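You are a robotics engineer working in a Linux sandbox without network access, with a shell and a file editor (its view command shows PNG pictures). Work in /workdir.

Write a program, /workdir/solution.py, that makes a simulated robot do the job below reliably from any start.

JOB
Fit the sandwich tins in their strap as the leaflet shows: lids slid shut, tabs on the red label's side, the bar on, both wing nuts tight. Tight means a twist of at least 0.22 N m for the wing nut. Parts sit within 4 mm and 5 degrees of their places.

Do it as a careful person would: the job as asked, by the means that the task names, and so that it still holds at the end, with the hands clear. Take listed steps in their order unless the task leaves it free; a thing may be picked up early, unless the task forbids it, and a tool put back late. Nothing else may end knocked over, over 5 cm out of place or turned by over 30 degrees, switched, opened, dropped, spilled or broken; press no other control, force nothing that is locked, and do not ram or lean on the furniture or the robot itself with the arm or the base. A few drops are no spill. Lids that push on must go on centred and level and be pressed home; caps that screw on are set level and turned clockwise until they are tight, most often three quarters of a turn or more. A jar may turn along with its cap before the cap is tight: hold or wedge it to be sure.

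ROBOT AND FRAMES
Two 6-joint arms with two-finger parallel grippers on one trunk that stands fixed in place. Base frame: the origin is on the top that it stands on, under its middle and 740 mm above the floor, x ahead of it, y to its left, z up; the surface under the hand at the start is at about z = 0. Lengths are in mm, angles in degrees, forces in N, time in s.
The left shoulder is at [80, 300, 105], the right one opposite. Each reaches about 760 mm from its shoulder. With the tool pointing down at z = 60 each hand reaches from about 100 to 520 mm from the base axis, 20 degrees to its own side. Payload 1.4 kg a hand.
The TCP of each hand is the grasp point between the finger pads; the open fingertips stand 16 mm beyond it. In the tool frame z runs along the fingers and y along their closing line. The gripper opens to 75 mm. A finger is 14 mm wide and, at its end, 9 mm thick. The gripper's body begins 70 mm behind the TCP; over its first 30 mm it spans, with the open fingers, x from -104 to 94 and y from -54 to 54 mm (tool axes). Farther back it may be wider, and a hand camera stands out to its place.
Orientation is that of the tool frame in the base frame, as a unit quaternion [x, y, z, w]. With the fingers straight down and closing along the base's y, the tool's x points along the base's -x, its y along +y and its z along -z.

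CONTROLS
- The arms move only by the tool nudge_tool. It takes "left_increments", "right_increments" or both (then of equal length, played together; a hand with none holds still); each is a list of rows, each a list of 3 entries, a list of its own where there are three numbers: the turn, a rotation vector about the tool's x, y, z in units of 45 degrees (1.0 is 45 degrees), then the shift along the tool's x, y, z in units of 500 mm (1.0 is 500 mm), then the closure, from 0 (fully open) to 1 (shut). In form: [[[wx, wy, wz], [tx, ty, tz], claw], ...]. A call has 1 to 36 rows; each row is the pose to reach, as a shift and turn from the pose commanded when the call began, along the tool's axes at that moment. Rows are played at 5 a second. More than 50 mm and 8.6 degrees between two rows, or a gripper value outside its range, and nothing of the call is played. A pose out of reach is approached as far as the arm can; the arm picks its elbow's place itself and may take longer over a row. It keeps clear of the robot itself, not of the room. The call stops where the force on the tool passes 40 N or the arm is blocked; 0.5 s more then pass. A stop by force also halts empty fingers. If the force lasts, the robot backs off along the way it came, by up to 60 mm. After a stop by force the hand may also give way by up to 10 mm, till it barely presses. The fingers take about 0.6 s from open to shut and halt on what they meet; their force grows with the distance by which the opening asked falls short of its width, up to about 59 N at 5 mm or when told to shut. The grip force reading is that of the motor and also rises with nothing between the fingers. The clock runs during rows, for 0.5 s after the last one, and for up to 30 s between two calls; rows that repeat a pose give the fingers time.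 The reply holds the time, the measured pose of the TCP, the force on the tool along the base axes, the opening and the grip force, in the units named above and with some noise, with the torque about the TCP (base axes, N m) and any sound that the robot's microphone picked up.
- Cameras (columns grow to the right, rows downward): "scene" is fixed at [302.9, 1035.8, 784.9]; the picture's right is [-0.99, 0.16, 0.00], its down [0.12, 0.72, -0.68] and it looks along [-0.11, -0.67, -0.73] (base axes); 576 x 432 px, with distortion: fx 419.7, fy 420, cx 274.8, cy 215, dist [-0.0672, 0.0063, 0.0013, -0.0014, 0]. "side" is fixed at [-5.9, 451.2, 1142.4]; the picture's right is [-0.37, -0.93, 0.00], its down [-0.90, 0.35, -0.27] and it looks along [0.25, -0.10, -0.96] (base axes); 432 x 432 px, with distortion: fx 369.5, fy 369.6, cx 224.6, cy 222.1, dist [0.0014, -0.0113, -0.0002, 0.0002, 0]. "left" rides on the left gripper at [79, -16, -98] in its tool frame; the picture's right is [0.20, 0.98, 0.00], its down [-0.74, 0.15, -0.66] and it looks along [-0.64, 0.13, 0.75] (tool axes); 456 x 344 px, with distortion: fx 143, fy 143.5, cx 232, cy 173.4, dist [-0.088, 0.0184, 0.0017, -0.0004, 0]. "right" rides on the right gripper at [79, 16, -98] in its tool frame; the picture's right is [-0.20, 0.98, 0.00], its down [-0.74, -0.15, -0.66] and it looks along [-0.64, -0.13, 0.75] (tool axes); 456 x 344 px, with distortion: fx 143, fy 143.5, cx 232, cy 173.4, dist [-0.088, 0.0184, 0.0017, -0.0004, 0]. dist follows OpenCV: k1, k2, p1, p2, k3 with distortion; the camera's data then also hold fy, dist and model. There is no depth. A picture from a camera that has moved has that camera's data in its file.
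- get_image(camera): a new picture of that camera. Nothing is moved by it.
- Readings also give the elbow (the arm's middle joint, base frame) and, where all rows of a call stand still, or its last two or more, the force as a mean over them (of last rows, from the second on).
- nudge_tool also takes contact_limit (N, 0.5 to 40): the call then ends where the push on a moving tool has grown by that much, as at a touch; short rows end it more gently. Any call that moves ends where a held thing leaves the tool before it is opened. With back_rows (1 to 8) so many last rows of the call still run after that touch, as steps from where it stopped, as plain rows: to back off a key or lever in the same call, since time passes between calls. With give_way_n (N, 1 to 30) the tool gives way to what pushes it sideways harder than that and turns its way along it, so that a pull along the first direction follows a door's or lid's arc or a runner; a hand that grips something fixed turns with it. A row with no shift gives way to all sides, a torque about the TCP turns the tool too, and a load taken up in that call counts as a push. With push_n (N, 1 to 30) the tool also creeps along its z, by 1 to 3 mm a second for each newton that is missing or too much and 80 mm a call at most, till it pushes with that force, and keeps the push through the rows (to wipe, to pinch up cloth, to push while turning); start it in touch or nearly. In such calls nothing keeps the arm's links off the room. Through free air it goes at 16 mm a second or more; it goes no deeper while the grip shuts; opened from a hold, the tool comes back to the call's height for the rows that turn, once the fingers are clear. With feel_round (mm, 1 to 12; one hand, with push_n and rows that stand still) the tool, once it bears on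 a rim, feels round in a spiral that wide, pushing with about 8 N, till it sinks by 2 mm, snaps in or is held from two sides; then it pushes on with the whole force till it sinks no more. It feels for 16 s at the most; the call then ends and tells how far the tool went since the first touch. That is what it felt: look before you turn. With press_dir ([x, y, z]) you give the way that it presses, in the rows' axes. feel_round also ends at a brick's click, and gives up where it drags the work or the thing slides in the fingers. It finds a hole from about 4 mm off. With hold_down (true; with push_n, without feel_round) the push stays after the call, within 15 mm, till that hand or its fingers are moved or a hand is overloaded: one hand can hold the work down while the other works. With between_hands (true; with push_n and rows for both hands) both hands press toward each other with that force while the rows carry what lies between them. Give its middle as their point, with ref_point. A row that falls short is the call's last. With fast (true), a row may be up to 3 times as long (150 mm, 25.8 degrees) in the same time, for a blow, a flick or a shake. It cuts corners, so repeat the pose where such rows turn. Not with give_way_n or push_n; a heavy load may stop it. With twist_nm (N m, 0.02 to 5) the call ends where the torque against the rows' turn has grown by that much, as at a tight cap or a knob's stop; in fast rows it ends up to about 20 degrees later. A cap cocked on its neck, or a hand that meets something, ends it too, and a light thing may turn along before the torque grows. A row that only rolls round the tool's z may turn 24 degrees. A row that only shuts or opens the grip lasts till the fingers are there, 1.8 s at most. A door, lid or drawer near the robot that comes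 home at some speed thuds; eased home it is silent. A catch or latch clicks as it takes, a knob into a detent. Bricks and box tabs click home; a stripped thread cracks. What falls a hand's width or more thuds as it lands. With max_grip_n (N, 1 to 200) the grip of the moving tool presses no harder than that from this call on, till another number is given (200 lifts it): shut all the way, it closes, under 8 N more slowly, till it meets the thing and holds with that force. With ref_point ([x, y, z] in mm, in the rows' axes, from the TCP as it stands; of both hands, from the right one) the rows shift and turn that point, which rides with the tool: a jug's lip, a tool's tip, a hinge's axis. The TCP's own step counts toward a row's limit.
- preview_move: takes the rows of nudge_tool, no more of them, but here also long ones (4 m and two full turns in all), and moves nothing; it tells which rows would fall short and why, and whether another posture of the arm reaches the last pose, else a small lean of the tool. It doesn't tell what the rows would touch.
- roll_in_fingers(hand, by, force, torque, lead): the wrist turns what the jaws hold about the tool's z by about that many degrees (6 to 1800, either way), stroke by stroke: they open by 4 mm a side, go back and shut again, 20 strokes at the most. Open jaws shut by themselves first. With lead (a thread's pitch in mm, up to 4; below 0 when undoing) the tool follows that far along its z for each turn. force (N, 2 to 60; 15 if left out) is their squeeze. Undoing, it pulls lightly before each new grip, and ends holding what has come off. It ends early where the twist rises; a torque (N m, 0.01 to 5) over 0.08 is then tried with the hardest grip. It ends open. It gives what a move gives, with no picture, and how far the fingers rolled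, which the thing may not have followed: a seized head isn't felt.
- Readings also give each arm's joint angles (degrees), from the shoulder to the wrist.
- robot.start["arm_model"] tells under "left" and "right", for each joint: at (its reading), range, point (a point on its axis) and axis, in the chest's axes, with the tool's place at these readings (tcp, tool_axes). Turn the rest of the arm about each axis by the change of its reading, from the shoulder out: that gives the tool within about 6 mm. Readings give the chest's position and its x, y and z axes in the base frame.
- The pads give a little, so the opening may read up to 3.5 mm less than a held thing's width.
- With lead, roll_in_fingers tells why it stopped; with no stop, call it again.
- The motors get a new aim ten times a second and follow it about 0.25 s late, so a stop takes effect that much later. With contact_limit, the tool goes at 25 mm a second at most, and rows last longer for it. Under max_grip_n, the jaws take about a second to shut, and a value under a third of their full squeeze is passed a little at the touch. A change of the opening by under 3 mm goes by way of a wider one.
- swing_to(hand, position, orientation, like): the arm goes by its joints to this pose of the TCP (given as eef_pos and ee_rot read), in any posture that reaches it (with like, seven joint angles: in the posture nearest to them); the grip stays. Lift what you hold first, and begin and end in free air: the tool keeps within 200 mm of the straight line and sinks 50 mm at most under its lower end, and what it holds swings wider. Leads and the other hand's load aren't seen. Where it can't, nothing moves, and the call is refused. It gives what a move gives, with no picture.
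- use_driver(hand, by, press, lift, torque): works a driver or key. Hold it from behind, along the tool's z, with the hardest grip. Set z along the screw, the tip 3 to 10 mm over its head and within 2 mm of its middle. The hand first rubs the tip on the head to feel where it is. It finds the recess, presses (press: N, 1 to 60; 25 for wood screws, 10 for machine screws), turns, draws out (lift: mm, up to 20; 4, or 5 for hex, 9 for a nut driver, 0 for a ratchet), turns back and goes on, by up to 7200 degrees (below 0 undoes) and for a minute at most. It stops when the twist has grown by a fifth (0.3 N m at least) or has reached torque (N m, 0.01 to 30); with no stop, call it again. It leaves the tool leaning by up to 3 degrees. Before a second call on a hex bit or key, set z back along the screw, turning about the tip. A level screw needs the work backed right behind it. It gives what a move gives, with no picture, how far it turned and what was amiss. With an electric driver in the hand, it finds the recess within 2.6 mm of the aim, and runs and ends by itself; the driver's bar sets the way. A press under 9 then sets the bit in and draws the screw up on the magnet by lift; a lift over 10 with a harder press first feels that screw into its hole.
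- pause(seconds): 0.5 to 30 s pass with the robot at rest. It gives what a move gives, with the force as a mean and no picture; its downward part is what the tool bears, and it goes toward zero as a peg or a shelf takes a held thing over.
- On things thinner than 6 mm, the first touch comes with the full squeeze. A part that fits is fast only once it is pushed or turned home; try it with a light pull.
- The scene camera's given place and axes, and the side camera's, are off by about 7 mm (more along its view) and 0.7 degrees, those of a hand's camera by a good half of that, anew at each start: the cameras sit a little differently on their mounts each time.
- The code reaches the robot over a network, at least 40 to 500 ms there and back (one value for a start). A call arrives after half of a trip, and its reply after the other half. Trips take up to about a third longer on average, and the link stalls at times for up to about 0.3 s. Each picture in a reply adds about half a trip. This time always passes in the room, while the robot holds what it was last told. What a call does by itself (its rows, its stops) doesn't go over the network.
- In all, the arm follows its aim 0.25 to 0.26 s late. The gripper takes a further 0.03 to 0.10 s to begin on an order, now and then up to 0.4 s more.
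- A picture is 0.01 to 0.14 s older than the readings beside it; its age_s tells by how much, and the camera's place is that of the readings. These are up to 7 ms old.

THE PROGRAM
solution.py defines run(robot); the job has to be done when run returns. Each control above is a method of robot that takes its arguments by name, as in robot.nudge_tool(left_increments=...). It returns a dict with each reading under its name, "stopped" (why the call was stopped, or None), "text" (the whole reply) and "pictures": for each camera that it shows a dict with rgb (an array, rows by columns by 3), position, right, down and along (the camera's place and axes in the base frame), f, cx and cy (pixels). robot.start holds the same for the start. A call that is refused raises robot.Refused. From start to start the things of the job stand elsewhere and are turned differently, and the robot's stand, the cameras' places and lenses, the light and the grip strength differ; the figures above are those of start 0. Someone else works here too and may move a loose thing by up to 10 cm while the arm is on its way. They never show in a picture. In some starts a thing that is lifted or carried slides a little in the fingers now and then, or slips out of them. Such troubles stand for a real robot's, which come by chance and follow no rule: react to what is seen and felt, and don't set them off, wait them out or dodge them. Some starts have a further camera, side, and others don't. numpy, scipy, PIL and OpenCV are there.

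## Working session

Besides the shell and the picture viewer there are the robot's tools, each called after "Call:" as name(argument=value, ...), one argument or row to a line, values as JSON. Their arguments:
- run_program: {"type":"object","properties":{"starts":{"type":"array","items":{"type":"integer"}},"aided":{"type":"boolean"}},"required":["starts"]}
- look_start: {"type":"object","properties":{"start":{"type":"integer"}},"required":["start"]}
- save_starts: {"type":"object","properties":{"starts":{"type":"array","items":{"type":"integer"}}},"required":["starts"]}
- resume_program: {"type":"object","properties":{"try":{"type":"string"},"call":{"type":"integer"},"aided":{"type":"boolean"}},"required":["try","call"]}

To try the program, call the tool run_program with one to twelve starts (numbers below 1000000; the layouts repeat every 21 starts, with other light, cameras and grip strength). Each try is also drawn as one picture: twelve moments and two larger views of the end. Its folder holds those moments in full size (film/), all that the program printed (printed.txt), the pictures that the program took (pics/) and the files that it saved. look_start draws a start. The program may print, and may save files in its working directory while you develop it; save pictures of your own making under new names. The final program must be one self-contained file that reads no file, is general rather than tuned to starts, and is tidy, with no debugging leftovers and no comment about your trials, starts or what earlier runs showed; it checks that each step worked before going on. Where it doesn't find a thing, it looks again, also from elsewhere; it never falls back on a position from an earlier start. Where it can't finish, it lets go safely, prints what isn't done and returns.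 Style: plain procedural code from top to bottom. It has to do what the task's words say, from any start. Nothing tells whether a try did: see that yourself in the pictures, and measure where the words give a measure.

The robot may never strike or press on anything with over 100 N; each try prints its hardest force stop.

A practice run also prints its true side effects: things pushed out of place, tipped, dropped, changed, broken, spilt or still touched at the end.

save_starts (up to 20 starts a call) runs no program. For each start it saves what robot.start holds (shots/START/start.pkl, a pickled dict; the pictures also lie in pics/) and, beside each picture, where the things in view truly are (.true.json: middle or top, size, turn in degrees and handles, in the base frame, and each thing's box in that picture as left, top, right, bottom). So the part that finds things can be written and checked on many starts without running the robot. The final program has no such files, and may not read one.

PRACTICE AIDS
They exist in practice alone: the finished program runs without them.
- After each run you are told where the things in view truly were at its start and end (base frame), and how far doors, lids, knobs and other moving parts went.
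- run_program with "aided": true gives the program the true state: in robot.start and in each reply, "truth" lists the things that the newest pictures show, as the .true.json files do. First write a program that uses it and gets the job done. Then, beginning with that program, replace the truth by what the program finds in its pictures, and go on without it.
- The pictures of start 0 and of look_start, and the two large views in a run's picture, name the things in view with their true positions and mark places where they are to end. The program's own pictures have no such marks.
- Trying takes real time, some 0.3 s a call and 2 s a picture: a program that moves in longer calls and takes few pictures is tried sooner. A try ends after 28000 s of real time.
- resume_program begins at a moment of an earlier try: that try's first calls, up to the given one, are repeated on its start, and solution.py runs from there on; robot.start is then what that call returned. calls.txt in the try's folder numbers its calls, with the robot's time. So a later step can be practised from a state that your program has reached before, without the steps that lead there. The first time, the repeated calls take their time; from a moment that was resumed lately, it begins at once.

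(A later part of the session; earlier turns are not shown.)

```bash
cd /workdir; cat src/c_find.py src/d_room.py src/e_move.py
```

```text
# ---------------------------------------------------------------- finding things by their colours

CELL = 3.0
WORK_AREA = (-120, 930, -380, 950)
ROBOT_FEET = ((10, 110, 190, 410), (0, 120, -430, -170), (-60, 60, -60, 60))


def patch(colour, heights, area, hole=(0, 0, 0, 0)):
    """A rectangle (x0, x1, y0, y1) of a thing, less a hole, that shows a colour at all of these heights."""
    return colour, heights, area, hole


# For each kind: the headings to try, and its patches. A minus before a colour means anything else.
PATTERNS = dict(
    strap=(range(0, 360, 4), [patch("-wood", (14,), (-53, 53, -192, 192)), patch("red", (13,), (-58, -48, -45, 45)),
                              patch("wood", (10,), (-75, 75, -215, 215), (-58, 58, -197, 197))]),
    leaflet=(range(0, 360, 4), [patch("light", (0,), (4, 60, -200, 200)),
                                patch("wood", (0,), (-16, -3, -210, 210)),
                                patch("wood", (0,), (4, 25, -275, 275), (0, 30, -240, 240))]),
    tin=(range(0, 180, 6), [patch("brass", (4, 24, 46), (-49, 49, -24, 24)),
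                            patch("-brass", (4, 24, 46), (-62, 62, -38, 38), (-53, 53, -29, 29))]),
    lid=(range(0, 360, 8), [patch("-wood", (7,), (-50, 50, -30, 30)), patch("red", (16,), (-47, -20, -4, 4)),
                            patch("wood", (5,), (-63, 63, -43, 43), (-54, 54, -34, 34))]),
    bar=(range(0, 180, 2), [patch("blue", (20,), (-10, 10, -192, 192)),
                            patch("-blue", (20,), (-25, 25, -210, 210), (-14, 14, -195, 195))]),
    nut=(range(0, 180, 15), [patch("plain", (7,), (-5, 5, -11, 11)),
                             patch("wood", (7,), (-30, 30, -33, 33), (-19, 19, -23, 23))]))
LEAST_SCORE = .12


def ramp(values, low, high):
    return np.clip((values - low) / (high - low), 0, 1)


def colour_maps(picture):
    """How much each pixel looks like each colour. The gripper serves as the neutral grey."""
    if "maps" not in picture:
        hand = np.zeros(picture["rgb"].shape[:2], np.uint8)
        for shape in (picture["fingers"], SHAPES["gripper"]):
            points = carry(inverse(S["camera"]["pose"]), shape["points"])
            for solid in shape["solids"]:
                own = (shape["points"] @ solid["planes"][:, :3].T + solid["planes"][:, 3]).max(1) < .01
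                pixels = np.clip(project(picture, points[own & (points[:, 2] > 10)]), -999, 999)
                cv2.fillConvexPoly(hand, cv2.convexHull(np.int32(pixels)), 1)
        red, green, blue = cv2.split(np.log(cv2.GaussianBlur(np.float32(picture["rgb"]), (0, 0), .6) + 8))
        u, v, bright = (channel - np.median(channel[hand > 0]) for channel in (red - green, blue - green, green))
        maps = dict(brass=ramp(-v, .4, .6) * ramp(-v - u, 0, .2), red=ramp(u, .3, .55) * ramp(u + v, 0, .2),
                    blue=ramp(v - u, .3, .6), free=np.float32(cv2.dilate(hand, np.ones((9, 9))) == 0))
        glare = ramp(np.float32(picture["rgb"][..., 0]), 240, 252)
        warm = ramp(u - v + .06 * glare, .11, .2)
        coloured = np.minimum(maps["brass"] + maps["red"] + maps["blue"], 1)
        maps.update(wood=warm * (1 - coloured), plain=(1 - warm) * (1 - coloured))
        picture["maps"] = dict(maps, light=maps["plain"] * ramp(bright, .5, .8))
    return picture["maps"]


def cells(area):
    """The x and y of each cell of a rectangle."""
    return np.meshgrid(np.arange(area[0], area[1], CELL), np.arange(area[2], area[3], CELL), indexing="ij")


def colour_layer(pictures, colour, height, area):
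    """A colour as seen from above at one height, mostly from the nearest and steepest pictures."""
    x, y = cells(area)
    total, weight = np.full(x.shape, .3e-6), np.full(x.shape, 1e-6)
    for picture in pictures:
        camera = tool_at(picture["joints"]) @ S["camera"]["pose"]
        points = carry(inverse(camera), np.dstack([x, y, np.full(x.shape, height)]))
        pixels, maps = np.float32(project(picture, points)), colour_maps(picture)
        free, shown = (cv2.remap(np.float32(maps[name]), pixels, None, cv2.INTER_LINEAR) for name in ("free", colour))
        share = free * (points[..., 2] > 10) * (camera[2, 3] / np.linalg.norm(points, axis=2)) ** 5
        total, weight = total + share * shown, weight + share
    return np.float32(total / weight)


def within(x, y, area, margin=0.0):
    return (x > area[0] - margin) & (x < area[1] + margin) & (y > area[2] - margin) & (y < area[3] + margin)


def covered(kind, pose, x, y, margin):
    """Which cells lie within the margin of the area that a thing of this kind covers at this pose."""
    local = carry(inverse(pose), np.dstack([x, y, np.zeros(x.shape)]))
    area = (0, 900, -230, 230) if kind == "leaflet" else PATTERNS[kind][1][0][2]
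    return within(local[..., 0], local[..., 1], area, margin)


def likely_places(kind, pictures, area):
    """Scores and poses at which the colours look like a thing of this kind, away from known things, best first."""
    headings, patches = PATTERNS[kind]
    layers = []
    for colour, heights, _, _ in patches:
        layer = np.min([colour_layer(pictures, colour.lstrip("-"), z, area) for z in heights], axis=0)
        layers.append(1 - layer if colour.startswith("-") else layer)
    size = CELL * np.ceil(max(np.hypot(np.abs(p[2][:2]).max(), p[2][3]) for p in patches) / CELL)
    square = cells((-size, size + 1, -size, size + 1))
    x, y = cells(area)
    best, best_heading = np.zeros(x.shape), np.zeros(x.shape)
    for angle in headings:
        local = np.tensordot(turn(Z, -angle)[:2, :2], square, 1)
        score = 1
        for layer, (_, _, outer, hole) in zip(layers, patches):
            mask = np.float32(within(*local, outer) & ~within(*local, hole))
            score = score * cv2.filter2D(layer, -1, mask / mask.sum(), borderType=cv2.BORDER_CONSTANT)
        best_heading[score > best] = angle
        best = np.maximum(best, score)
    for other in known():
        if not is_held(other):
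            best[covered(other["kind"], place_of(other), x, y, 8)] = 0
    for robot_part in ROBOT_FEET:
        best[within(x, y, robot_part)] = 0
    places = []
    while best.max() > LEAST_SCORE and len(places) < 8:
        cell = np.unravel_index(best.argmax(), best.shape)
        pose = shift(x[cell], y[cell], REST_TOP * (kind == "bar")) @ turn(Z, best_heading[cell])
        places.append((best[cell], pose))
        best[covered(kind, pose, x, y, 20)] = 0
    return places


def clearest(pictures, thing):
    """The pictures in the order of how much they show of a thing."""
    def shown(picture):
        S["joints"] = picture["joints"]
        return expected_edges(picture, family(thing))["weight"].sum()
    return sorted(pictures, key=shown, reverse=True)


def best_fit(thing, picture, parent, guesses, spread, drift):
    """Fit a thing to a picture from each of these poses and keep the best. Tells whether it fits."""
    before, results = remember(), []
    for pose in guesses:
        recall(before)
        put(thing, parent, pose, spread, drift)
        match(picture, family(thing) or [thing])
        results.append((share_found(thing), remember()))
    recall(max(results, key=lambda result: result[0])[1])
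    return fits(thing)


def fit_on_table(thing, picture, pose):
    if thing["kind"] == "nut":
        guesses = [pose @ turn(Z, angle) for angle in range(0, 180, 20)]
        return best_fit(thing, picture, None, guesses, (5, 5, 0, 0, 0, 12), CREEP)
    return best_fit(thing, picture, None, [pose], 7 * ON_TABLE, CREEP)


def find(things, pictures, area=WORK_AREA):
    """Put things of one kind at the places that look most like them and where their edges show."""
    kind, missing = things[0]["kind"], list(things)
    for thing in things:
        thing["pose"] = None
    for _, pose in likely_places(kind, pictures, area):
        thing = missing[0]
        put(thing, None, pose, 7 * ON_TABLE)
        if kind in SHAPES and not any(fit_on_table(thing, p, pose) for p in clearest(pictures, thing)[:2]):
            thing["pose"] = None
        elif len(missing) == 1:
            return
        else:
            missing = missing[1:]


def around(pose, distance):
    x, y = pose[:2, 3]
    return x - distance, x + distance, y - distance, y + distance


def find_strap(pictures):
    """Find the strap in one picture and follow it through the others, which teaches the errors of the arm."""
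    strap = S["strap"]
    strap["pose"] = None
    memory = remember()
    places = [(*place, picture) for picture in pictures
              for place in likely_places("strap", [picture], around(tool_at(picture["joints"]), 380))[:1]]
    for _, pose, first in sorted(places, key=lambda place: -place[0]):
        if best_fit(strap, first, None, [pose], 30 * ON_TABLE, CREEP):
            shares = []
            for picture in sorted(pictures, key=lambda p: np.linalg.norm(p["joints"] - first["joints"])):
                match(picture, family(strap))
                shares += [share_found(strap)] if strap["fit"] else []
            if len(shares) > 2 and np.median(shares) > .65:
                return
        recall(memory)


# ---------------------------------------------------------------- room to move

# What the hand must not touch, as boxes (x0, x1, y0, y1, z0, z1) in the axes of each thing.
BOXES = dict(
    strap=[(-54, 53, -192, 192, 0, 23)] + [(-r, r, y - r, y + r, 0, top)
                                           for y in STUDS for r, top in ((7, POST_TOP), (3, STUD_TOP))],
    tin=[(-50, 50, y, y + 6, 0, TIN_HEIGHT) for y in (-28, 22)] + [(x, x + 3, -24, 24, 0, TIN_HEIGHT) for x in (-50, 47)],
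    lid=[(-52, 50, -30.5, 30.5, 0, 7.5), (-47, -20, -2, 2, 0, 25)],
    bar=[(-11, 11, -192, 192, 0, BAR_THICKNESS)],
    nut=[(-7.5, 7.5, -7.5, 7.5, 0, 10), (-2, 2, -17.5, 17.5, 0, 21)])
LEAFLET_LEAN, LEAFLET_BOX = 22, (-10, 200, -225, 225, -100, 305)
REST_BOXES = [(-25, 25, y - 10, y + 10, -REST_TOP, 0) for y in (-110, 110)]  # the blocks under the bar
ROBOT_BOXES = [(turn(Z, angle), (-55, 55, -23, 23, 0, 130)) for angle in (0, 45, 90, 135)]  # the trunk's foot
ROBOT_BOXES += [(np.eye(4), limits) for limits in (
    (-200, 35, -35, 35, 130, 600),  # the trunk
    (0, 130, -370, -240, 0, 500), (100, 400, -460, -260, 130, 500),  # the parked right arm
    (24, 96, 200, 400, 0, 5), (24, 96, -400, -200, 0, 5))]  # the arms' foot plates
TURRET_BOX, UPPER_ARM_BOX = (-45, 50, -45, 45, 0, 140), (-25, 25, -25, 25, 0, UPPER_ARM)

FINGER_PIECES = finger_pieces(1)[:4]
FINGER_POINTS = np.vstack([make_shape(FINGER_PIECES, 6)["points"]] + [corners for corners, _ in FINGER_PIECES])
HAND_BALLS = np.array([(x, y, -74, 16) for x in range(-92, 1, 15) for y in (-42, -21, 0, 21, 42)]  # the body
                      + [(-44, 0, z, 44) for z in (-110, -140, -170)]  # its motor
                      + [(79, -16, -102, 26), (55, -12, -120, 22), (25, -6, -130, 22)])  # the camera


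def obstacles(without=None):
    """Poses and limits of the boxes of all that stands about."""
    boxes = ROBOT_BOXES + list(product(S["rests"], REST_BOXES))
    boxes += [(place_of(t) @ turn(Y, LEAFLET_LEAN), LEAFLET_BOX) for t in known("leaflet")]
    return boxes + [(place_of(t), limits) for t in known(*BOXES) for limits in BOXES[t["kind"]]
                    if t is not without and not is_held(t)]


def distances(points, boxes):
    """How far each point lies from the nearest box."""
    poses, limits = (np.array(part, float) for part in zip(*boxes))
    local = (points - poses[:, None, :3, 3]) @ poses[:, :3, :3]
    beyond = np.maximum(limits[:, None, 0::2] - local, local - limits[:, None, 1::2])
    return (np.linalg.norm(np.maximum(beyond, 0), axis=2) + np.minimum(beyond.max(2), 0)).min(0)


def body_points(kind):
    return SHAPES[kind]["points"][::5]


def clearance(tool, opening, boxes, load=None):
    """The smallest gap between the boxes and the hand, the wrist or the points of a load in the tool's axes.
    Only the fingers and the load may come down to the table."""
    joints = solve_joints(tool)
    shoulder, elbow, wrist, _ = links(joints)
    points = FINGER_POINTS + np.sign(FINGER_POINTS * (0, 1, 0)) * opening / 2
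    points = carry(tool, points if load is None else np.vstack([points, load]))
    balls = np.vstack([np.c_[points, np.zeros(len(points))], np.c_[carry(tool, HAND_BALLS[:, :3]), HAND_BALLS[:, 3]]])
    own = [(FOOT @ turn(Z, -joints[0]), TURRET_BOX), (shoulder, UPPER_ARM_BOX)]
    arm = np.vstack([carry(wrist, [(0, 0, 0), (0, 0, 74)]), carry(elbow, [(0, 0, z) for z in (0, 80, 160)])])
    return min((distances(balls[:, :3], boxes + own) - balls[:, 3]).min(), distances(arm, boxes).min() - 50,
               (balls[len(points):, 2] - balls[len(points):, 3]).min())


def awkwardness(tools, opening, boxes):
    """A cost for coming near the joints' limits or the boxes in any of these poses; infinite if too near."""
    room = min(joint_room(tool) for tool in tools)
    if room < 0:
        return np.inf
    gap = min(clearance(tool, opening, boxes) for tool in tools)
    return np.inf if gap < 0 else 2 * max(0, 8 - room) + 3 * max(0, 5 - gap) ** 2


# ---------------------------------------------------------------- ways to hold things

FULL_OPENING = 75.0
TILTS = (0, -10, 10, -20, 20, 30, 40, 50, 58)


def tips_at(x, y, z, yaw, tilt):
    """The tool's pose when the lowest corner of its fingertips is z above this point."""
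    corner = 6.6 * abs(np.sin(np.radians(tilt)))
    return shift(x, y, z + corner) @ pointing(yaw, tilt) @ shift(z=-16)


def grip(pose, width, cost, final=True):
    """A hold: the tool's pose on the thing before and after the fingers shut, and the width between them.
    A final one serves to fit the thing; the others only to move it to a better place."""
    return dict(pose=pose, held=pose, width=width, opening=min(max(width + 13, 24), FULL_OPENING), cost=cost, final=final)


def both_ways(grips):
    """These grips from either end of a thing that looks the same from both."""
    return grips + [dict(hold, pose=turn(Z, 180) @ hold["pose"]) for hold in grips]


def tin_grips():
    grips = [grip(shift(x, 0, 44) @ pointing(0, tilt), 56, abs(tilt) - x) for x in (0, -15, -30) for tilt in TILTS]
    for side, tilt, skew in product((-1, 1), TILTS, (0, -10, 10, -20, 20)):
        for x, y, yaw, width in ((-22, side * 25, 0, 6.5), (-48.5, side * 4, side * 90, 3.2)):
            pinch = grip(tips_at(x, y, 38, yaw, tilt), width, 70 + abs(tilt) + abs(skew), False)
            grips.append(dict(pinch, pose=tips_at(x, y, 38, yaw + skew, tilt)))
    return both_ways(grips)


def lid_grips():
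    grips = []
    for tilt in TILTS + (-30, -15, -5):
        grips += [grip(tips_at(x, 0, 0, 0, tilt), 61, abs(tilt) + abs(x - 15)) for x in (15, 0, -15, 30)]
        grips += [grip(tips_at(x, 0, 0, yaw, tilt), 61, abs(tilt) + 20 + abs(x), False)
                  for x, yaw in ((0, 180), (30, 180), (-30, 180), (-30, 0))]
        grips += [grip(tips_at(-33.5, 0, 11, yaw, tilt), width, abs(tilt) + 30, False)
                  for yaw, width in ((0, 3.8), (180, 3.8), (90, 27.4), (-90, 27.4))]
    return grips


def bar_grips():
    return [grip(tips_at(0, 0, -3, yaw, tilt), 21.6, abs(tilt)) for yaw in (90, -90) for tilt in TILTS[:5]]


def across_wings(tilt):
    return grip(tips_at(0, 0, 6, 0, tilt), 35, abs(tilt))


def across_hub(tilt, yaw=90):
    return grip(tips_at(0, 0, 2, yaw, tilt), 14.8, abs(tilt) + abs(yaw - 90) + 20, False)


def nut_grips():
    tilts = TILTS[:7] + (-30, -36, 45)
    return both_ways([across_wings(tilt) for tilt in tilts]
                     + [across_hub(tilt, yaw) for tilt in tilts for yaw in (90, 75, 105, 60, 120)])


GRIPS = dict(tin=tin_grips(), lid=lid_grips(), bar=bar_grips(), nut=nut_grips())


# ---------------------------------------------------------------- moving

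ROW_LENGTH, ROW_TURN = 35.0, 7.0
FRICTION = np.array([.08, .14, .1, .22, .19, .27])  # degrees by which each joint trails its aim
TOUCH = 6.0  # N


class Trouble(Exception):
    """The job cannot go on."""


def rows_from(origin, poses, grip):
    rows, rotation = [], np.zeros(3)
    for pose in poses:
        step = step_between(origin, pose)
        angle = np.linalg.norm(step[3:])
        rotation = step[3:] * (1 - 360 / angle if angle > 90 and step[3:] @ rotation < 0 else 1)
        rows.append([list(rotation / 45), list(step[:3] / 500), grip])
    return rows


def send(start, poses, hand="left", **options):
    """Play the rows that lead from the start through these poses. Gives why they stopped, or None."""
    for first in range(0, len(poses), 36):
        rows = rows_from(poses[first - 1] if first else start, poses[first:first + 36], S["grip"] * (hand == "left"))
        note_reply(S["robot"].nudge_tool(**{hand + "_increments": rows}, **options))
        if S["reply"]["stopped"]:
            break
    return S["reply"]["stopped"]


def follow(poses, in_touch=False, **options):
    """Lead the tool truly through these poses, allowing for the joints' friction. Gives why it stopped, or None.
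    What the tool falls short by is made up for in the next move, unless it is in touch."""
    aims, goal = [], S["joints"]
    for pose in [between for a, b in zip([here()] + poses, poses) for between in straight(a, b)]:
        before, goal = goal, joints_for(pose)
        S["way"] = np.clip(S["way"] + (goal - before) / .12, -1, 1)
        aims.append(goal + FRICTION * S["way"])
    stopped = send(links(S["aim"])[3], [links(aim)[3] for aim in aims], **options)
    miss = S["joints"] - goal
    S["aim"] = aims[-1] + (miss if stopped else 0 if in_touch else miss - np.clip(miss / 2, -FRICTION, FRICTION))
    return stopped


def here():
    return place_of(S["hand"])


def straight(start, end, length=ROW_LENGTH):
    """Poses along a straight line, without the first."""
    step = step_between(start, end)
    distance, angle = gap_between(start, end)
    count = int(max(distance / length, angle / ROW_TURN) - 1e-6) + 1
    return [start @ twist(step * k / count) for k in range(1, count + 1)]


def swing(start, end, length=ROW_LENGTH):
    """Poses that the tool passes when all joints turn evenly, without the first."""
    first, last = joints_for(start), joints_for(end)
    count = int(np.abs(last - first).max() / ROW_TURN) + 1
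    while True:
        poses = [tool_at(joints) for joints in np.linspace(first, last, count + 1)]
        steps = np.max([gap_between(a, b) for a, b in zip(poses, poses[1:])], axis=0)
        excess = (steps / (length, ROW_TURN)).max()
        if excess <= 1:
            return poses[1:]
        count = int(count * excess) + 1


def move(goal, **options):
    return follow(straight(here(), goal, 12), **options)


def ease(goal, force=TOUCH):
    """Move slowly in a straight line. Tells whether the tool got there without a touch."""
    return not follow(straight(here(), goal, 4), contact_limit=force)


def press(goal, force):
    """Move slowly toward a pose that may lie beyond what the tool can get to."""
    follow(straight(here(), goal, 4), in_touch=True, contact_limit=force)


def set_opening(width, **options):
    S["grip"] = float(np.clip(1 - width / FULL_OPENING, 0, 1))
    send(np.eye(4), [np.eye(4)] * 4, **options)


def above(pose, height):
    """A pose higher up: straight above where the arm reaches it, else lifted at the shoulder."""
    joints = joints_for(pose)
    reach = np.linalg.norm(pose[:2, 3] - FOOT[:2, 3])
    for share in np.linspace(0, 1, 6):
        lifted = tool_at(joints - (0, np.degrees(share * height / reach), 0, 0, 0, 0))
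        lifted = shift(z=(1 - share) * height) @ lifted
        if joint_room(lifted) >= min(joint_room(pose), 4) - .5:
            break
    return lifted


def overlook(azimuth, reach=230, roll=0):
    """A pose well above everything on the table."""
    return FOOT @ turn(Z, azimuth) @ shift(reach, 0, 172) @ pointing(0, 5) @ turn(Z, roll)


def drawn_in(pose):
    """A high pose near the shoulder, with the arm turned and the wrist rolled as at this pose."""
    joints = joints_for(pose)
    return tool_at(np.r_[joints[0], joints_for(overlook(0, 260))[1:5], joints[5]])


def meets_robot(tool):
    """Whether the robot, which keeps clear of itself, would stop short of a pose close to it."""
    if min(np.linalg.norm(tool[:2, 3] - FOOT[:2, 3]), np.linalg.norm(tool[:2, 3])) > 225:
        return False
    poses = [links(joints_for(pose))[3] for pose in (drawn_in(tool), above(tool, 35), tool)]
    text = S["robot"].preview_move(left_increments=rows_from(links(S["aim"])[3], poses, S["grip"]))["text"]
    say('preview', text[:100])
    return "would meet" in text


def travel(goal):
    """Go to a pose in free air by the lowest route that keeps well clear of everything."""
    start, boxes = here(), obstacles()
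    load = next((carry(t["pose"], body_points(t["kind"])) for t in known() if is_held(t)), None)
    ends = [(pose[:3, 3], .7 * clearance(pose, S["width"], boxes, load)) for pose in (start, goal)]
    routes = [[start, goal]] + [[start, above(start, h), above(goal, h), goal] for h in (25, 55, 90)]
    for h in (30, 70):
        routes.append([start, above(start, h), drawn_in(start), drawn_in(goal), above(goal, h), goal])
    best = -np.inf
    for route in routes:
        spare = min(clearance(pose, S["width"], boxes, load)
                    - min(25, *(gap + .2 * np.linalg.norm(pose[:3, 3] - end) for end, gap in ends))
                    for a, b in zip(route, route[1:]) for pose in swing(a, b, 14))
        if spare > best:
            best, chosen = spare, route
        if best >= 0:
            break
    if best < 0: say('ROUTE', best, [g for _, g in ends])
    legs = [swing(a, b) for a, b in zip(chosen, chosen[1:])]
    if follow([pose for leg in legs for pose in leg + leg[-1:]]):
        move(above(here(), 40))


def park_right_arm():
    start = read_pose(S["reply"], "right")
    send(start, straight(start, shift(60, -300, 190) @ turn(Z, -15) @ shift(230) @ pointing(0, 10)), hand="right")
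```

```bash
cd /workdir; cat src/f_handle.py
```

```text
# ---------------------------------------------------------------- looking

SURVEY = ([overlook(azimuth) for azimuth in (-55, -20, 15, 50, 85)]
          + [overlook(azimuth, 270, 90) for azimuth in (90, 55, 20, -10, -40)])
SECOND_SURVEY = ([overlook(azimuth, 290, -90) for azimuth in (-70, -35, 0, 35, 70)]
                 + [overlook(azimuth, 280) for azimuth in (65, 30, 0, -35, -70)])


def calibrate_camera():
    """The fingers show how the camera sits on the hand."""
    for width in (30, FULL_OPENING):
        set_opening(width)
        fit_shapes(take_picture(), [S["hand"]])


def pictures_from(poses):
    travel(poses[0])
    pictures = [take_picture()]
    for pose in poses[1:]:
        follow(swing(here(), pose))
        pictures.append(take_picture())
    return pictures


def missing(kind=None):
    return [t for t in S["things"] if t["pose"] is None and kind in (None, t["kind"])]


def search_table():
    """Look over the whole table, from a second set of places if need be, for all that is missing."""
    pictures = []
    for poses in (SURVEY, SECOND_SURVEY):
        pictures += pictures_from(poses)
        if missing("strap"):
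            find_strap(pictures)
        for kind in list(COUNTS)[1:]:
            if missing(kind) and not missing("strap"):
                find(missing(kind), pictures)
        if not missing():
            break
    else:
        raise Trouble("could not find: " + ", ".join(t["kind"] for t in missing()))
    for picture in pictures:
        match(picture)
    x, y = cells(WORK_AREA)
    S["table"] = np.any([colour_layer(pictures, "wood", 0, WORK_AREA) > .5]
                        + [covered(t["kind"], place_of(t), x, y, 45) for t in known(*SHAPES)], axis=0)


def find_nearby(thing, pictures):
    """Find a loose thing at or near its last place. Tells whether it shows; if not, that place is kept."""
    memory, was = remember(), place_of(thing)
    if not fit_on_table(thing, pictures[-1], was):
        recall(memory)
        find([thing], pictures, around(was, 360 if thing["kind"] in ("strap", "bar") else 220))
        say('REFIND', thing['kind'], None if thing['pose'] is None else step_between(was, thing['pose']))
    if thing["pose"] is None:
        recall(memory)
        return False
    return True


def look():
    """Take a picture and bring all poses up to date with it, also those of things that were moved."""
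    picture = take_picture()
    match(picture)
    for thing in known("strap", "tin", "lid", "bar"):
        if thing["parent"] is None and is_astray(thing):
            find_nearby(thing, [picture])
    return picture


def locate(thing):
    """Make sure where a loose thing is: from here, else from above it, else from all over the table."""
    picture = look()
    if (fits(thing) and thing["kind"] != "nut") or find_nearby(thing, [picture]):
        return
    azimuth = -solve_joints(place_of(thing) @ pointing(0))[0]
    if not find_nearby(thing, pictures_from([overlook(azimuth + aside) for aside in (-20, 20, 0)])):
        thing["pose"] = None
        search_table()


# ---------------------------------------------------------------- picking and putting down

HOVER = dict(tin=42, lid=35, bar=30, nut=35)  # how far above its grip the hand stops to look
SQUEEZE = dict(tin=40, lid=55, bar=55, nut=50)  # N
# How far a thing can be off, in the tool's axes, once the fingers have shut on it and after a slip.
IN_HAND = dict(tin=(1, .3, 1, .4, 1, .5), lid=(1, .3, 1, .4, 1, .5), bar=(.7, .3, .7, .4, .3, .3),
               nut=(.8, .3, .6, 1, 1.5, 3))
SLIPPED = dict(tin=(4, .4, 4, .5, 5, .5), lid=(4, .4, 3, .5, 5, .5), bar=(3, .3, 2, .4, 3, .3),
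               nut=(2, .3, 2, 1, 4, 3))
SLIPS = [shift(x, 0, z) @ turn(Y, angle) for x, z, angle in product((0, -8, 8), (0, 6), (0, -15, 15, -30, 30))]


def from_shoulder(thing):
    return np.linalg.norm(place_of(thing)[:2, 3] - FOOT[:2, 3])


def ranked_grips(thing, pose, boxes, stations=None, count=1):
    """The best few grips, with their costs, for taking a thing from this pose. Given stations, a function
    from the tool's pose on the thing to its later poses, only final grips that also serve there."""
    boxes_with_it = boxes + [(pose, limits) for limits in BOXES[thing["kind"]]]
    ranked = []
    for hold in sorted(GRIPS[thing["kind"]], key=lambda hold: hold["cost"]):
        if len(ranked) >= count and hold["cost"] >= ranked[count - 1][0]:
            break
        if hold["final"] or not stations:
            cost = hold["cost"] + 15 * sum(hold is failed for failed in thing["failed"])
            cost += awkwardness([pose @ hold["pose"]], hold["opening"], boxes_with_it)
            if stations and cost < np.inf:
                cost += awkwardness(stations(hold["held"]), hold["width"] + 6, boxes)
            if cost < np.inf and not meets_robot(pose @ hold["pose"]):
                ranked = sorted(ranked + [(cost, hold)], key=lambda entry: entry[0])
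    return ranked[:count]


def free_spots(thing, boxes):
    """Poses within easy reach at which a thing can lie on the table, well clear of all else."""
    x, y = cells(WORK_AREA)
    points = body_points(thing["kind"])
    for reach, azimuth, yaw in product((250, 300, 350, 400, 440), range(-80, 91, 10), (0, -45, 45, 90)):
        spot = FOOT @ turn(Z, azimuth) @ shift(reach) @ turn(Z, yaw)
        if (distances(carry(spot, points), boxes).min() > 22
                and S["table"][covered(thing["kind"], spot, x, y, 30)].mean() > .97):
            yield spot


def plan_pick(thing, stations):
    """The grip to take a thing with and, if it cannot be fitted with that, a spot to set it down first."""
    pose, boxes = place_of(thing), obstacles(without=thing)
    plans = [(cost, hold, None) for cost, hold in ranked_grips(thing, pose, boxes, stations)]
    if thing["kind"] != "bar" and not (plans and plans[0][0] < 45):
        grips = ranked_grips(thing, pose, boxes, count=4)
        for spot, (cost, hold) in product(free_spots(thing, boxes), grips):
            cost += 25 + np.linalg.norm(spot[:2, 3] - pose[:2, 3]) / 40
            cost += awkwardness([spot @ hold["held"]], hold["opening"] + 4, boxes)
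            if cost < min([plan[0] for plan in plans], default=np.inf):
                plans += [(cost + later, hold, spot) for later, _ in ranked_grips(thing, spot, boxes, stations)]
    if not plans:
        raise Trouble("no way to take hold of a " + thing["kind"])
    say('plan', thing['kind'], round(from_shoulder(thing)), [(round(c), h['width'], round(h['cost']), s is not None) for c, h, s in [min(plans, key=lambda plan: plan[0])]])
    return min(plans, key=lambda plan: plan[0])[1:]


def close_on(thing, hold):
    """Shut the fingers. Tells whether they stopped at the width of the grip; the thing then goes with the hand."""
    set_opening(0, max_grip_n=SQUEEZE[thing["kind"]])
    S["hold"] = hold
    if abs(S["width"] - hold["width"] + 1) > min(3.5, .7 * hold["width"]):
        say('BAD WIDTH', thing['kind'], S['width'], hold['width'])
        if is_empty():
            thing["fit"] = 0.0
        set_opening(hold["opening"])
        return False
    off, spread = step_between(place_of(thing) @ hold["pose"], here()), np.array(IN_HAND[thing["kind"]])
    put(thing, S["hand"], inverse(hold["held"] @ twist(off * (1, 0, 1, 0, 1, 0))), spread, .3 * spread)
    return True


def is_empty():
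    return S["width"] < .4 * S["hold"]["width"]


def see_held(thing):
    """Look. Tells whether the thing is still in the hand. A slip is believed if it fits clearly better."""
    picture, small = look(), thing["kind"] == "nut"
    if is_empty():
        say('LOST', thing['kind'], S['width'])
        return False
    steady, share, was = remember(), share_found(thing), thing["pose"]
    guesses = [was] if small or fits(thing) else [slip @ was for slip in SLIPS]
    slipped = best_fit(thing, picture, S["hand"], guesses, SLIPPED[thing["kind"]], thing["drift"])
    if share_found(thing) > share + .035 or share < GOOD_FIT: say('SLIP?', thing['kind'], share, share_found(thing), step_between(inverse(was), inverse(thing['pose'])))
    if not slipped or share_found(thing) < share + (.1 if small else .05):
        recall(steady)
    return not is_astray(thing)


def let_go(thing, parent=None, height=0.0):
    """Open the fingers. The thing is then taken to lie flat at this height on its new parent."""
    pose = inverse(place_of(parent)) @ place_of(thing)
    set_opening(S["hold"]["opening"] - 3)
    spread = 2 * ON_TABLE + (0 if parent is None else np.array([0, 0, .5, .5, .5, 0]))
    put(thing, parent, shift(*pose[:2, 3], height) @ turn(Z, heading(pose)), spread, CREEP)


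def off_by(thing, pose):
    """By how much a thing is off a pose: three shifts and three turns, in the axes of that pose."""
    return step_between(pose, place_of(thing))


def tool_for(thing, pose):
    """The pose of the tool that gives the held thing this pose."""
    return pose @ inverse(thing["pose"])


def set_down(thing, spot):
    """Lay the held thing on the table at a spot, draw back and see where it is."""
    if not is_empty():
        travel(above(tool_for(thing, spot), 30))
        if see_held(thing):
            move(above(tool_for(thing, spot), 12))
        press(shift(z=-3) @ tool_for(thing, spot), 7)
    let_go(thing, None, spot[2, 3])
    move(above(here(), HOVER[thing["kind"]]))
    locate(thing)


def put_aside(thing):
    """Set the held thing down at the nearest free spot; the bar goes back on its rest."""
    boxes, pose = obstacles(), place_of(thing)
    spots = S["rests"][-1:] if thing["kind"] == "bar" else free_spots(thing, boxes)
    set_down(thing, min(spots, key=lambda spot: awkwardness([tool_for(thing, spot)], S["hold"]["opening"], boxes)
                        + gap_between(spot, pose)[0] / 40))


def grasp(thing, hold):
    """Shut the fingers on a thing. Tells whether they hold it; if not, it has been located anew."""
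    kind, planned = thing["kind"], place_of(thing)
    set_opening(hold["opening"])
    travel(above(planned @ hold["pose"], HOVER[kind]))
    locate(thing)
    if kind != "lid" and gap_between(planned, place_of(thing))[1] > 90:
        put(thing, None, thing["pose"] @ turn(Z, 180), ON_TABLE, CREEP)
    distance, angle = gap_between(planned, place_of(thing))
    if distance > 10 or angle > 10 or gap_between(here(), planned @ hold["pose"])[0] > HOVER[kind] + 20:
        say('replan', kind, distance, angle)
        return False
    move(above(place_of(thing) @ hold["pose"], HOVER[kind] - 8))
    planned = place_of(thing)
    for height in (HOVER[kind] - 18, 6, 0, 0, 0, 0):
        ease(above(place_of(thing) @ hold["pose"], height))
        look()
        gone = is_astray(thing) or gap_between(planned, place_of(thing))[0] > 10
        miss = (here() - place_of(thing) @ hold["pose"])[:3, 3] * (1, 1, 1.5)
        if gone or np.linalg.norm(miss) < 2.2:
            break
    say('grip', kind, step_between(place_of(thing) @ hold["pose"], here()), thing['fit'], S['reply']['left_wrist_force'])
    if np.linalg.norm(miss) < 4 and not gone and close_on(thing, hold):
        return True
    thing["failed"].append(hold)
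    move(above(here(), HOVER[kind]))
    locate(thing)
    return False


def pick(thing, hold):
    """Take a loose thing and lift it. Tells whether it is in the hand; if not, it has been located anew."""
    if not grasp(thing, hold):
        return False
    x, y = place_of(thing)[:2, 3]
    spot = shift(x, y, REST_TOP * (thing["kind"] == "bar")) @ turn(Z, heading(place_of(thing)))
    say(before := thing["pose"], quiet=True)
    move(above(here(), 30))
    if see_held(thing):
        say('held', S['width'], step_between(inverse(before), inverse(thing['pose'])), thing['fit'])
        return True
    set_down(thing, spot)
    return False


def fetch(thing, stations):
    """Get a thing into the hand with a grip that serves at the stations."""
    for _ in range(8):
        hold, spot = plan_pick(thing, stations)
        if pick(thing, hold):
            if spot is None:
                return
            set_down(thing, spot)
    raise Trouble("could not pick up a " + thing["kind"])


def bring(thing, stations):
    """Carry a thing to just above the first of the stations. Tells whether it arrived, held fit for all of them."""
    if not is_held(thing):
        fetch(thing, stations)
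    for _ in range(3):
        goal = above(stations(inverse(thing["pose"]))[0], 12)
        travel(goal)
        if not see_held(thing):
            break
        if not fits(S["strap"]):
            locate(S["strap"])
        poses = stations(inverse(thing["pose"]))
        if awkwardness(poses, S["width"], obstacles()) == np.inf:
            say('UNFIT HOLD', thing['kind'], min(map(joint_room, poses)))
            break
        if gap_between(here(), above(poses[0], 12))[0] < 15:
            move(poses[0])
            return True
    put_aside(thing)
    return False


def home_in(thing, goal, tolerance):
    """Look and correct until the held thing has the pose that the function gives. Tells whether it is still held."""
    for _ in range(4):
        if not see_held(thing):
            return False
        distance, angle = gap_between(place_of(thing), goal())
        if max(distance, angle) < tolerance:
            break
        ease(tool_for(thing, goal()))
    return True


def lower(thing, goal):
    """Press the held thing down to the pose that the function gives. Tells whether it got down there."""
    press(shift(z=-2) @ tool_for(thing, goal()), 7)
    doubt(S["strap"], .5 * ON_TABLE)
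    held = see_held(thing)
    say('lower', thing['kind'], off_by(thing, goal()), thing['fit'], S['reply']['left_wrist_force'])
    return held and off_by(thing, goal())[Z] < 2.5


def rub(thing, goal, radius):
    """Move the held thing in a spiral about a goal, pressing lightly on what it rests on, so that it can drop in."""
    centre = shift(z=off_by(thing, goal)[Z] - 2) @ tool_for(thing, goal)
    angles = np.arange(30, 750, 30)
    spiral = [shift(*turn(Z, angle)[:2, 0] * radius * min(angle / 360, 1)) @ centre for angle in angles]
    follow(spiral + [centre], in_touch=True, contact_limit=14)
```

```bash
cd /workdir; cat src/g_steps.py src/h_run.py; cat dev/wrap.py dev/y4.py dev/build.py; ls dev runs
```

```text
# ---------------------------------------------------------------- the steps of the leaflet

LID_TRAVEL = 93.0  # from where only the lid's front edge lies on the tin
PITCH = 1.0
NUT_SEAT, THREAD_START = POST_TOP + BAR_THICKNESS, STUD_TOP - 9.5
TIGHT = .3  # N m, with a margin over what the job asks


def on(parent, x=0.0, y=0.0, z=0.0):
    return place_of(parent) @ shift(x, y, z)


def sits_at(thing, pose, limits):
    return not is_astray(thing) and (np.abs(off_by(thing, pose)) < limits).all()


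def leave(thing, parent, height):
    """Let go of a thing on its parent, draw back and look at it."""
    let_go(thing, parent, height)
    doubt(S["strap"], ON_TABLE)
    move(above(here(), HOVER[thing["kind"]]))
    look()
    say('left', thing['kind'], step_between(np.eye(4), thing['pose']), thing['fit'])


def take_as_loose(thing):
    """A thing did not stay where it was fitted: find out where it is."""
    put(thing, None, place_of(thing) @ shift(z=-place_of(thing)[2, 3]), 7 * ON_TABLE, CREEP)
    locate(thing)


def seat_tin(tin, pocket):
    def seat(height=0.0):
        return on(S["strap"], 0, pocket, TIN_SEAT + height)

    if not bring(tin, lambda held: [seat(height) @ held for height in (30, 0)]):
        return False
    if not (home_in(tin, lambda: seat(25), 1) and lower(tin, seat) and sits_at(tin, seat(), (4, 4, 3, 4, 4, 4))):
        move(above(here(), 30))
        return False
    leave(tin, S["strap"], TIN_SEAT)
    return sits_at(tin, seat(), (3.5, 3.5, 2, 3, 3, 4))


def lid_track(tin, back, height=0.0):
    return on(tin, -back, 0, LID_SEAT + height)


def slide(lid, tin, back, height, force, slack):
    """Slide the held lid along its track. Tells whether it is then in line, and within the slack of that place."""
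    press(tool_for(lid, lid_track(tin, back, height)), force)
    doubt(tin, ON_TABLE)
    doubt(S["strap"], 1.5 * ON_TABLE)
    held = see_held(lid)
    say('lid', off_by(lid, lid_track(tin, 0)), lid['fit'], tin['fit'], S['reply']['left_wrist_force'])
    return held and sits_at(lid, lid_track(tin, max(back, 0)), (slack, 2.5, 4, 3, 7, 4))


def start_lid(lid, tin):
    """Press the lid's front edge on the tin's rim and slide its rails under the lips. Tells whether they went in."""
    places = (LID_TRAVEL, 12), (LID_TRAVEL, 0), (0, 0)
    if not bring(lid, lambda held: [lid_track(tin, *place) @ held for place in places]):
        return False
    if not home_in(lid, lambda: lid_track(tin, LID_TRAVEL, 5), .9):
        return False
    return slide(lid, tin, LID_TRAVEL, -2.2, 10, 5) and slide(lid, tin, 68, -2.2, 8, 13)


def slide_lid(lid, tin):
    started = grasp(lid, S["hold"]) if lid["parent"] is tin else start_lid(lid, tin) and slide(lid, tin, 45, -1, 8, 25)
    if started and slide(lid, tin, 8, -1, 8, 25):
        for force, gap in ((6, .8), (8, 1.5), (10, 2.5)):
            if slide(lid, tin, -7, -1, force, 20) and off_by(lid, lid_track(tin, 0))[X] > -gap:
                leave(lid, tin, LID_SEAT)
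                return sits_at(lid, lid_track(tin, 0), (3.5, 3, 2, 3, 3, 4))
    if is_held(lid):
        press(tool_for(lid, lid_track(tin, LID_TRAVEL + 3, off_by(lid, lid_track(tin, 0))[Z])), 15)
        move(above(here(), 15))
    return False


def gauge_bar(bar):
    """Look at the ends of the bar, which the hand camera cannot see once the bar is held."""
    set_opening(FULL_OPENING)
    for end in STUDS:
        if abs(off_by(bar, place_of(S["strap"]))[3 + Z]) > 90:
            put(bar, bar["parent"], bar["pose"] @ turn(Z, 180), 2 * ON_TABLE, CREEP)
        views = [on(bar, -45, end, 95) @ pointing(0, tilt) for tilt in (10, 20, 30, 40, 50)]
        views = [view for view in views if awkwardness([view], FULL_OPENING, obstacles()) < 5]
        if views:
            travel(views[0])
            locate(bar)
            say('gauge', off_by(bar, place_of(S["strap"])), bar['fit'])
    if bar["parent"] is None:
        S["rests"].append(place_of(bar))


def lay_bar(bar, strap):
    def level(height):
        return on(strap, 0, 0, height)

    if not is_held(bar):
        gauge_bar(bar)
    if not bring(bar, lambda held: [level(height) @ held for height in (STUD_TOP + 10, POST_TOP)]):
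        return False
    if not home_in(bar, lambda: level(STUD_TOP + 4), .6):
        return False
    for radius in (0, 4, 7):
        if radius:
            rub(bar, level(POST_TOP), radius)
        if lower(bar, lambda: level(POST_TOP)):
            break
    if not sits_at(bar, level(POST_TOP), (4, 7, 2.5, 1.5, 4, 1.5)):
        move(tool_for(bar, level(STUD_TOP + 20)))
        return False
    bar["pose"] = inverse(here()) @ level(POST_TOP)
    leave(bar, strap, POST_TOP)
    return sits_at(bar, level(POST_TOP), (3.5, 4, 2, 1, 3, 1.5))


def over_stud(stud, height, roll, held):
    """The tool's pose when it holds a nut at this height on a stud, rolled so far from the arm's plane."""
    x, y = on(S["strap"], y=stud)[:2, 3]
    azimuth = np.degrees(np.arctan2(y - FOOT[1, 3], x - FOOT[0, 3]))
    return shift(x, y, height) @ turn(Z, azimuth + roll - heading(held @ turn(Z, 90)) + 90) @ held


def roll_at(stud, tool):
    return (heading(tool @ turn(Z, 90)) - heading(over_stud(stud, 0, 0, tool) @ turn(Z, 90)) + 180) % 360 - 180


def leave_on_stud(nut, stud):
    """Open the fingers clear of the wings. The nut stays on its stud."""
    pose = inverse(place_of(S["strap"])) @ place_of(nut)
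    set_opening(50)
    height = np.clip(pose[2, 3], NUT_SEAT, THREAD_START)
    put(nut, S["strap"], shift(0, stud, height) @ turn(Z, heading(pose)), (.5, .5, 1, 1, 1, 6), (.1, .1, .3, .1, .1, 1))
    doubt(S["strap"], .5 * ON_TABLE)


def start_nut(nut, stud):
    """Put a nut on its stud and lower it to the thread."""
    def centred(height):
        return over_stud(stud, height, 0, inverse(nut["pose"])) @ nut["pose"]

    if not bring(nut, lambda held: [over_stud(stud, height, 0, held) for height in (STUD_TOP + 10, THREAD_START)]):
        return False
    if (home_in(nut, lambda: centred(STUD_TOP + 3), .7) and lower(nut, lambda: centred(THREAD_START))
            and sits_at(nut, centred(THREAD_START), (3.5, 3.5, 3, 8, 8, 180))):
        leave_on_stud(nut, stud)
        return True
    move(tool_for(nut, centred(STUD_TOP + 10)))
    return False


def plan_strokes(nut, stud):
    """How far the wrist can roll to either side at a stud, and the grips to use. Quarter turns take two grips."""
    boxes = obstacles(without=nut)
    for limit, tilt in [(90, 0), (90, 10), (45, 10), (45, 20), (45, 30), (45, 40)]:
        held = across_wings(tilt)["held"]
        poses = [over_stud(stud, height, roll, held)
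                 for height in (NUT_SEAT, THREAD_START) for roll in np.linspace(-limit - 8, limit + 8, 7)]
        if awkwardness(poses, 50, boxes) < 10:
            say('strokes', limit, tilt)
            return limit, both_ways([across_wings(tilt)] + [across_hub(tilt)] * (limit < 90))
    raise Trouble("no room to turn a nut")


def arc(stud, held, height, start, end, step):
    """Tool poses about a stud from one roll to another, sinking with the thread when they turn clockwise."""
    rolls = np.linspace(start, end, int(abs(end - start) / step) + 2)[1:]
    return [over_stud(stud, height - PITCH * max(start - roll, 0) / 360, roll, held) for roll in rolls]


def regrip_nut(nut, stud, limit, grips):
    """Wind the open hand back and shut it on the nut. Tells whether it holds the nut."""
    rolls = [roll_at(stud, place_of(nut) @ hold["pose"]) for hold in grips]
    roll, hold = max((entry for entry in zip(rolls, grips) if entry[0] < limit + 8), key=lambda entry: entry[0])
    follow(arc(stud, hold["held"], place_of(nut)[2, 3] + 1, roll_at(stud, here()), roll, 6))
    picture = look()
    if not fits(nut):
        best_fit(nut, picture, S["strap"], [nut["pose"] @ turn(Z, angle) for angle in range(-60, 100, 20)],
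                 (.5, .5, 2, 1, 1, 10), nut["drift"])
    roll = roll_at(stud, place_of(nut) @ hold["pose"])
    say('regrip', hold['width'], roll, step_between(np.eye(4), nut['pose']), nut['fit'])
    if abs(roll) > limit + 15:
        return False
    move(over_stud(stud, place_of(nut)[2, 3], roll, hold["held"]))
    return close_on(nut, hold)


def tighten_nut(nut, stud):
    """Turn a nut stroke by stroke until it resists, then in small steps until the twist reads tight."""
    limit, grips = plan_strokes(nut, stud)
    running = []
    for _ in range(int(12 * 180 / limit)):
        if not any(regrip_nut(nut, stud, limit, grips) for _ in range(3)):
            break
        held, height = S["hold"]["held"], place_of(nut)[2, 3] - .8
        resists = follow(arc(stud, held, height, roll_at(stud, here()), -limit, 6), twist_nm=.2)
        say('stroke', bool(resists), roll_at(stud, here()), S['reply']['left_wrist_torque'][Z], S['reply']['left_wrist_force'], S['width'])
        if not resists:
            running.append(S["reply"]["left_wrist_torque"][Z])
        while resists and roll_at(stud, here()) > -limit - 6:
            follow([over_stud(stud, height, roll_at(stud, here()) - 1.2, held)] * 3)
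            twist_read = S["reply"]["left_wrist_torque"][Z] - np.median(running or [.1])
            say('  twist', roll_at(stud, here()), twist_read, S['width'])
            if twist_read > TIGHT:
                leave_on_stud(nut, stud)
                move(above(here(), HOVER["nut"]))
                look()
                say('tight', step_between(np.eye(4), nut['pose']), nut['fit'])
                return place_of(nut)[2, 3] < NUT_SEAT + 3
        leave_on_stud(nut, stud)
    move(above(here(), HOVER["nut"]))
    return False


def fit_nut(nut, stud):
    if nut["parent"] is not S["strap"] and not start_nut(nut, stud):
        return False
    return tighten_nut(nut, stud)


# ---------------------------------------------------------------- the job

def complete(step, kind, place):
    """Fit the nearest loose thing of a kind that can be gripped. After two failed attempts it is taken anew."""
    thing = min((t for t in known(kind) if not t["done"]),
                key=lambda t: (not ranked_grips(t, place_of(t), obstacles(without=t)), from_shoulder(t)))
    for attempt in range(6):
        if step(thing, place):
            thing["done"] = True
            return
        say('AGAIN', kind)
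        if is_held(thing) and (attempt % 2 or is_empty()):
            put_aside(thing)
        elif root(thing) is S["strap"] and is_astray(thing):
            take_as_loose(thing)
    raise Trouble("could not fit a " + kind)


def withdraw():
    """Set down what is still in the hand and move it clear."""
    for thing in known():
        if is_held(thing):
            try:
                put_aside(thing)
            except Trouble:
                pass
    move(above(here(), 30))
    travel(overlook(10))


def run(robot):
    begin(robot)
    try:
        park_right_arm()
        travel(SURVEY[0])
        calibrate_camera()
        search_table()
        S["rests"] = [place_of(bar) for bar in known("bar")]
        for pocket in POCKETS:
            complete(seat_tin, "tin", pocket)
        for tin in sorted(known("tin"), key=lambda tin: tin["pose"][1, 3]):
            complete(slide_lid, "lid", tin)
        complete(lay_bar, "bar", S["strap"])
        for stud in STUDS:
            complete(fit_nut, "nut", stud)
    except (Trouble, robot.Refused) as trouble:
        left = [t["kind"] for t in S["things"] if not t["done"] and t["kind"] in GRIPS]
        print(f"Stopped: {trouble}. Not fitted: {', '.join(left)}.")
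    withdraw()

# ---- development only
import pickle, time, base64, zlib, traceback, sys
CALLS=[]; LOG=open('log.txt','w')
np.set_printoptions(precision=1,suppress=True,linewidth=200)
def slim(r):
    r=dict(r); r['pictures']={c:{k:v for k,v in p.items() if k!='rgb'} for c,p in r.get('pictures',{}).items()}; r.pop('arm_model',None); return r
class Logged:
    def __init__(s,robot): s.r=robot; s.start=robot.start; s.Refused=robot.Refused; CALLS.append(('start',{},slim(robot.start),None,''))
    def __getattr__(s,name):
        def call(**kw):
            state=snapshot(); where='>'.join(f.name for f in traceback.extract_stack()[:-1] if f.name in globals() and f.name not in('run','send','follow','take_picture'))
            r=getattr(s.r,name)(**kw)
            if name=='preview_move': return r
            CALLS.append((name,kw,slim(r),state,where))
            if name!='get_image':
                notes=[l for l in r['text'].split('\n') if l and not l.startswith(('clock','left_','right_','chest','left joints','right joints','truth'))]
                if notes or r['stopped']: say('  !','>'.join(where.split('>')[-2:]),*[n[:14] if 'as much as was asked' in n else n[:200] for n in notes])
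            return r
        return call
def snapshot():
    return zlib.compress(pickle.dumps({k:v for k,v in S.items() if k not in('robot','reply')}),1)
def dump(): CALLS.append(('end',{},{},snapshot(),'')); pickle.dump(CALLS,open('log.pkl','wb')); LOG.close()
def say(*a,quiet=False): quiet or print('#%d'%(len(CALLS)-1),*[round(x,2) if isinstance(x,float) else x for x in a],file=LOG,flush=True)
RESUME=None
def begin(robot):
    if RESUME:
        S.update(pickle.loads(zlib.decompress(base64.b64decode(RESUME)))); S['robot']=Logged(robot); S['reply']=robot.start
    else: set_up(Logged(robot))
job=run
def run(robot):
    try: job(robot)
    finally: dump()
import sys,glob,pickle,base64
src=''.join(open(f).read() for f in sorted(glob.glob('/workdir/src/[a-z]_*.py')))
src+=open('/workdir/dev/wrap.py').read()+open('/workdir/dev/'+sys.argv[1]).read()
if len(sys.argv)>2:
    C=pickle.load(open('/workdir/runs/%s/log.pkl'%sys.argv[2],'rb')); k=int(sys.argv[3])
    src=src.replace('RESUME=None','RESUME=%r'%base64.b64encode(C[k+1][3]).decode()); print(C[k][0],C[k][4],'|',C[k+1][0],C[k+1][4])
compile(src,'solution.py','exec'); open('/workdir/solution.py','w').write(src)
dev:
bar.txt
build.py
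cal.py
calls.py
cover.py
crop.py
kin.py
lay.py
lib.py
lid.txt
m1.py
m10.py
m11.py
m2.py
m3.py
m4.py
m5.py
m6.py
m7.py
m8.py
m9.py
meas.py
models0.py
mont.py
nut.txt
o1.txt
o2.txt
poses.pkl
raw.py
resp.pkl
sd.pkl
show.py
strap.txt
t1.py
t10.py
t11.py
t12.py
t13.py
t14.py
t15.py
t16.py
t2.py
t3.py
t4.py
t5.py
t6.py
t7.py
t8.py
t9.py
tin.txt
vis0.py
wrap.py
x1.py
x2.py
x3.py
x4.py
x5.py
xlib.py
y1.py
y2.py
y3.py
y4.py
y5.py
y6.py

runs:
003_start3
004_start0
005_start0
006_start0
007_start0
008_start15
009_start0
009_start4
010_start0
010_start10
010_start11
010_start12
010_start13
010_start14
010_start15
010_start19
010_start20
010_start3
010_start6
010_start9
011_start0
012_start0
013_start0
013_start8
013_start9
014_start0
014_start1
014_start11
014_start13
014_start15
014_start3
014_start5
014_start8
015_start21
015_start22
015_start26
015_start29
015_start32
015_start34
016_start3
017_start21
017_start22
017_start26
017_start44
017_start46
017_start48
017_start49
017_start51
018_start21
018_start26
018_start49
018_start51
```

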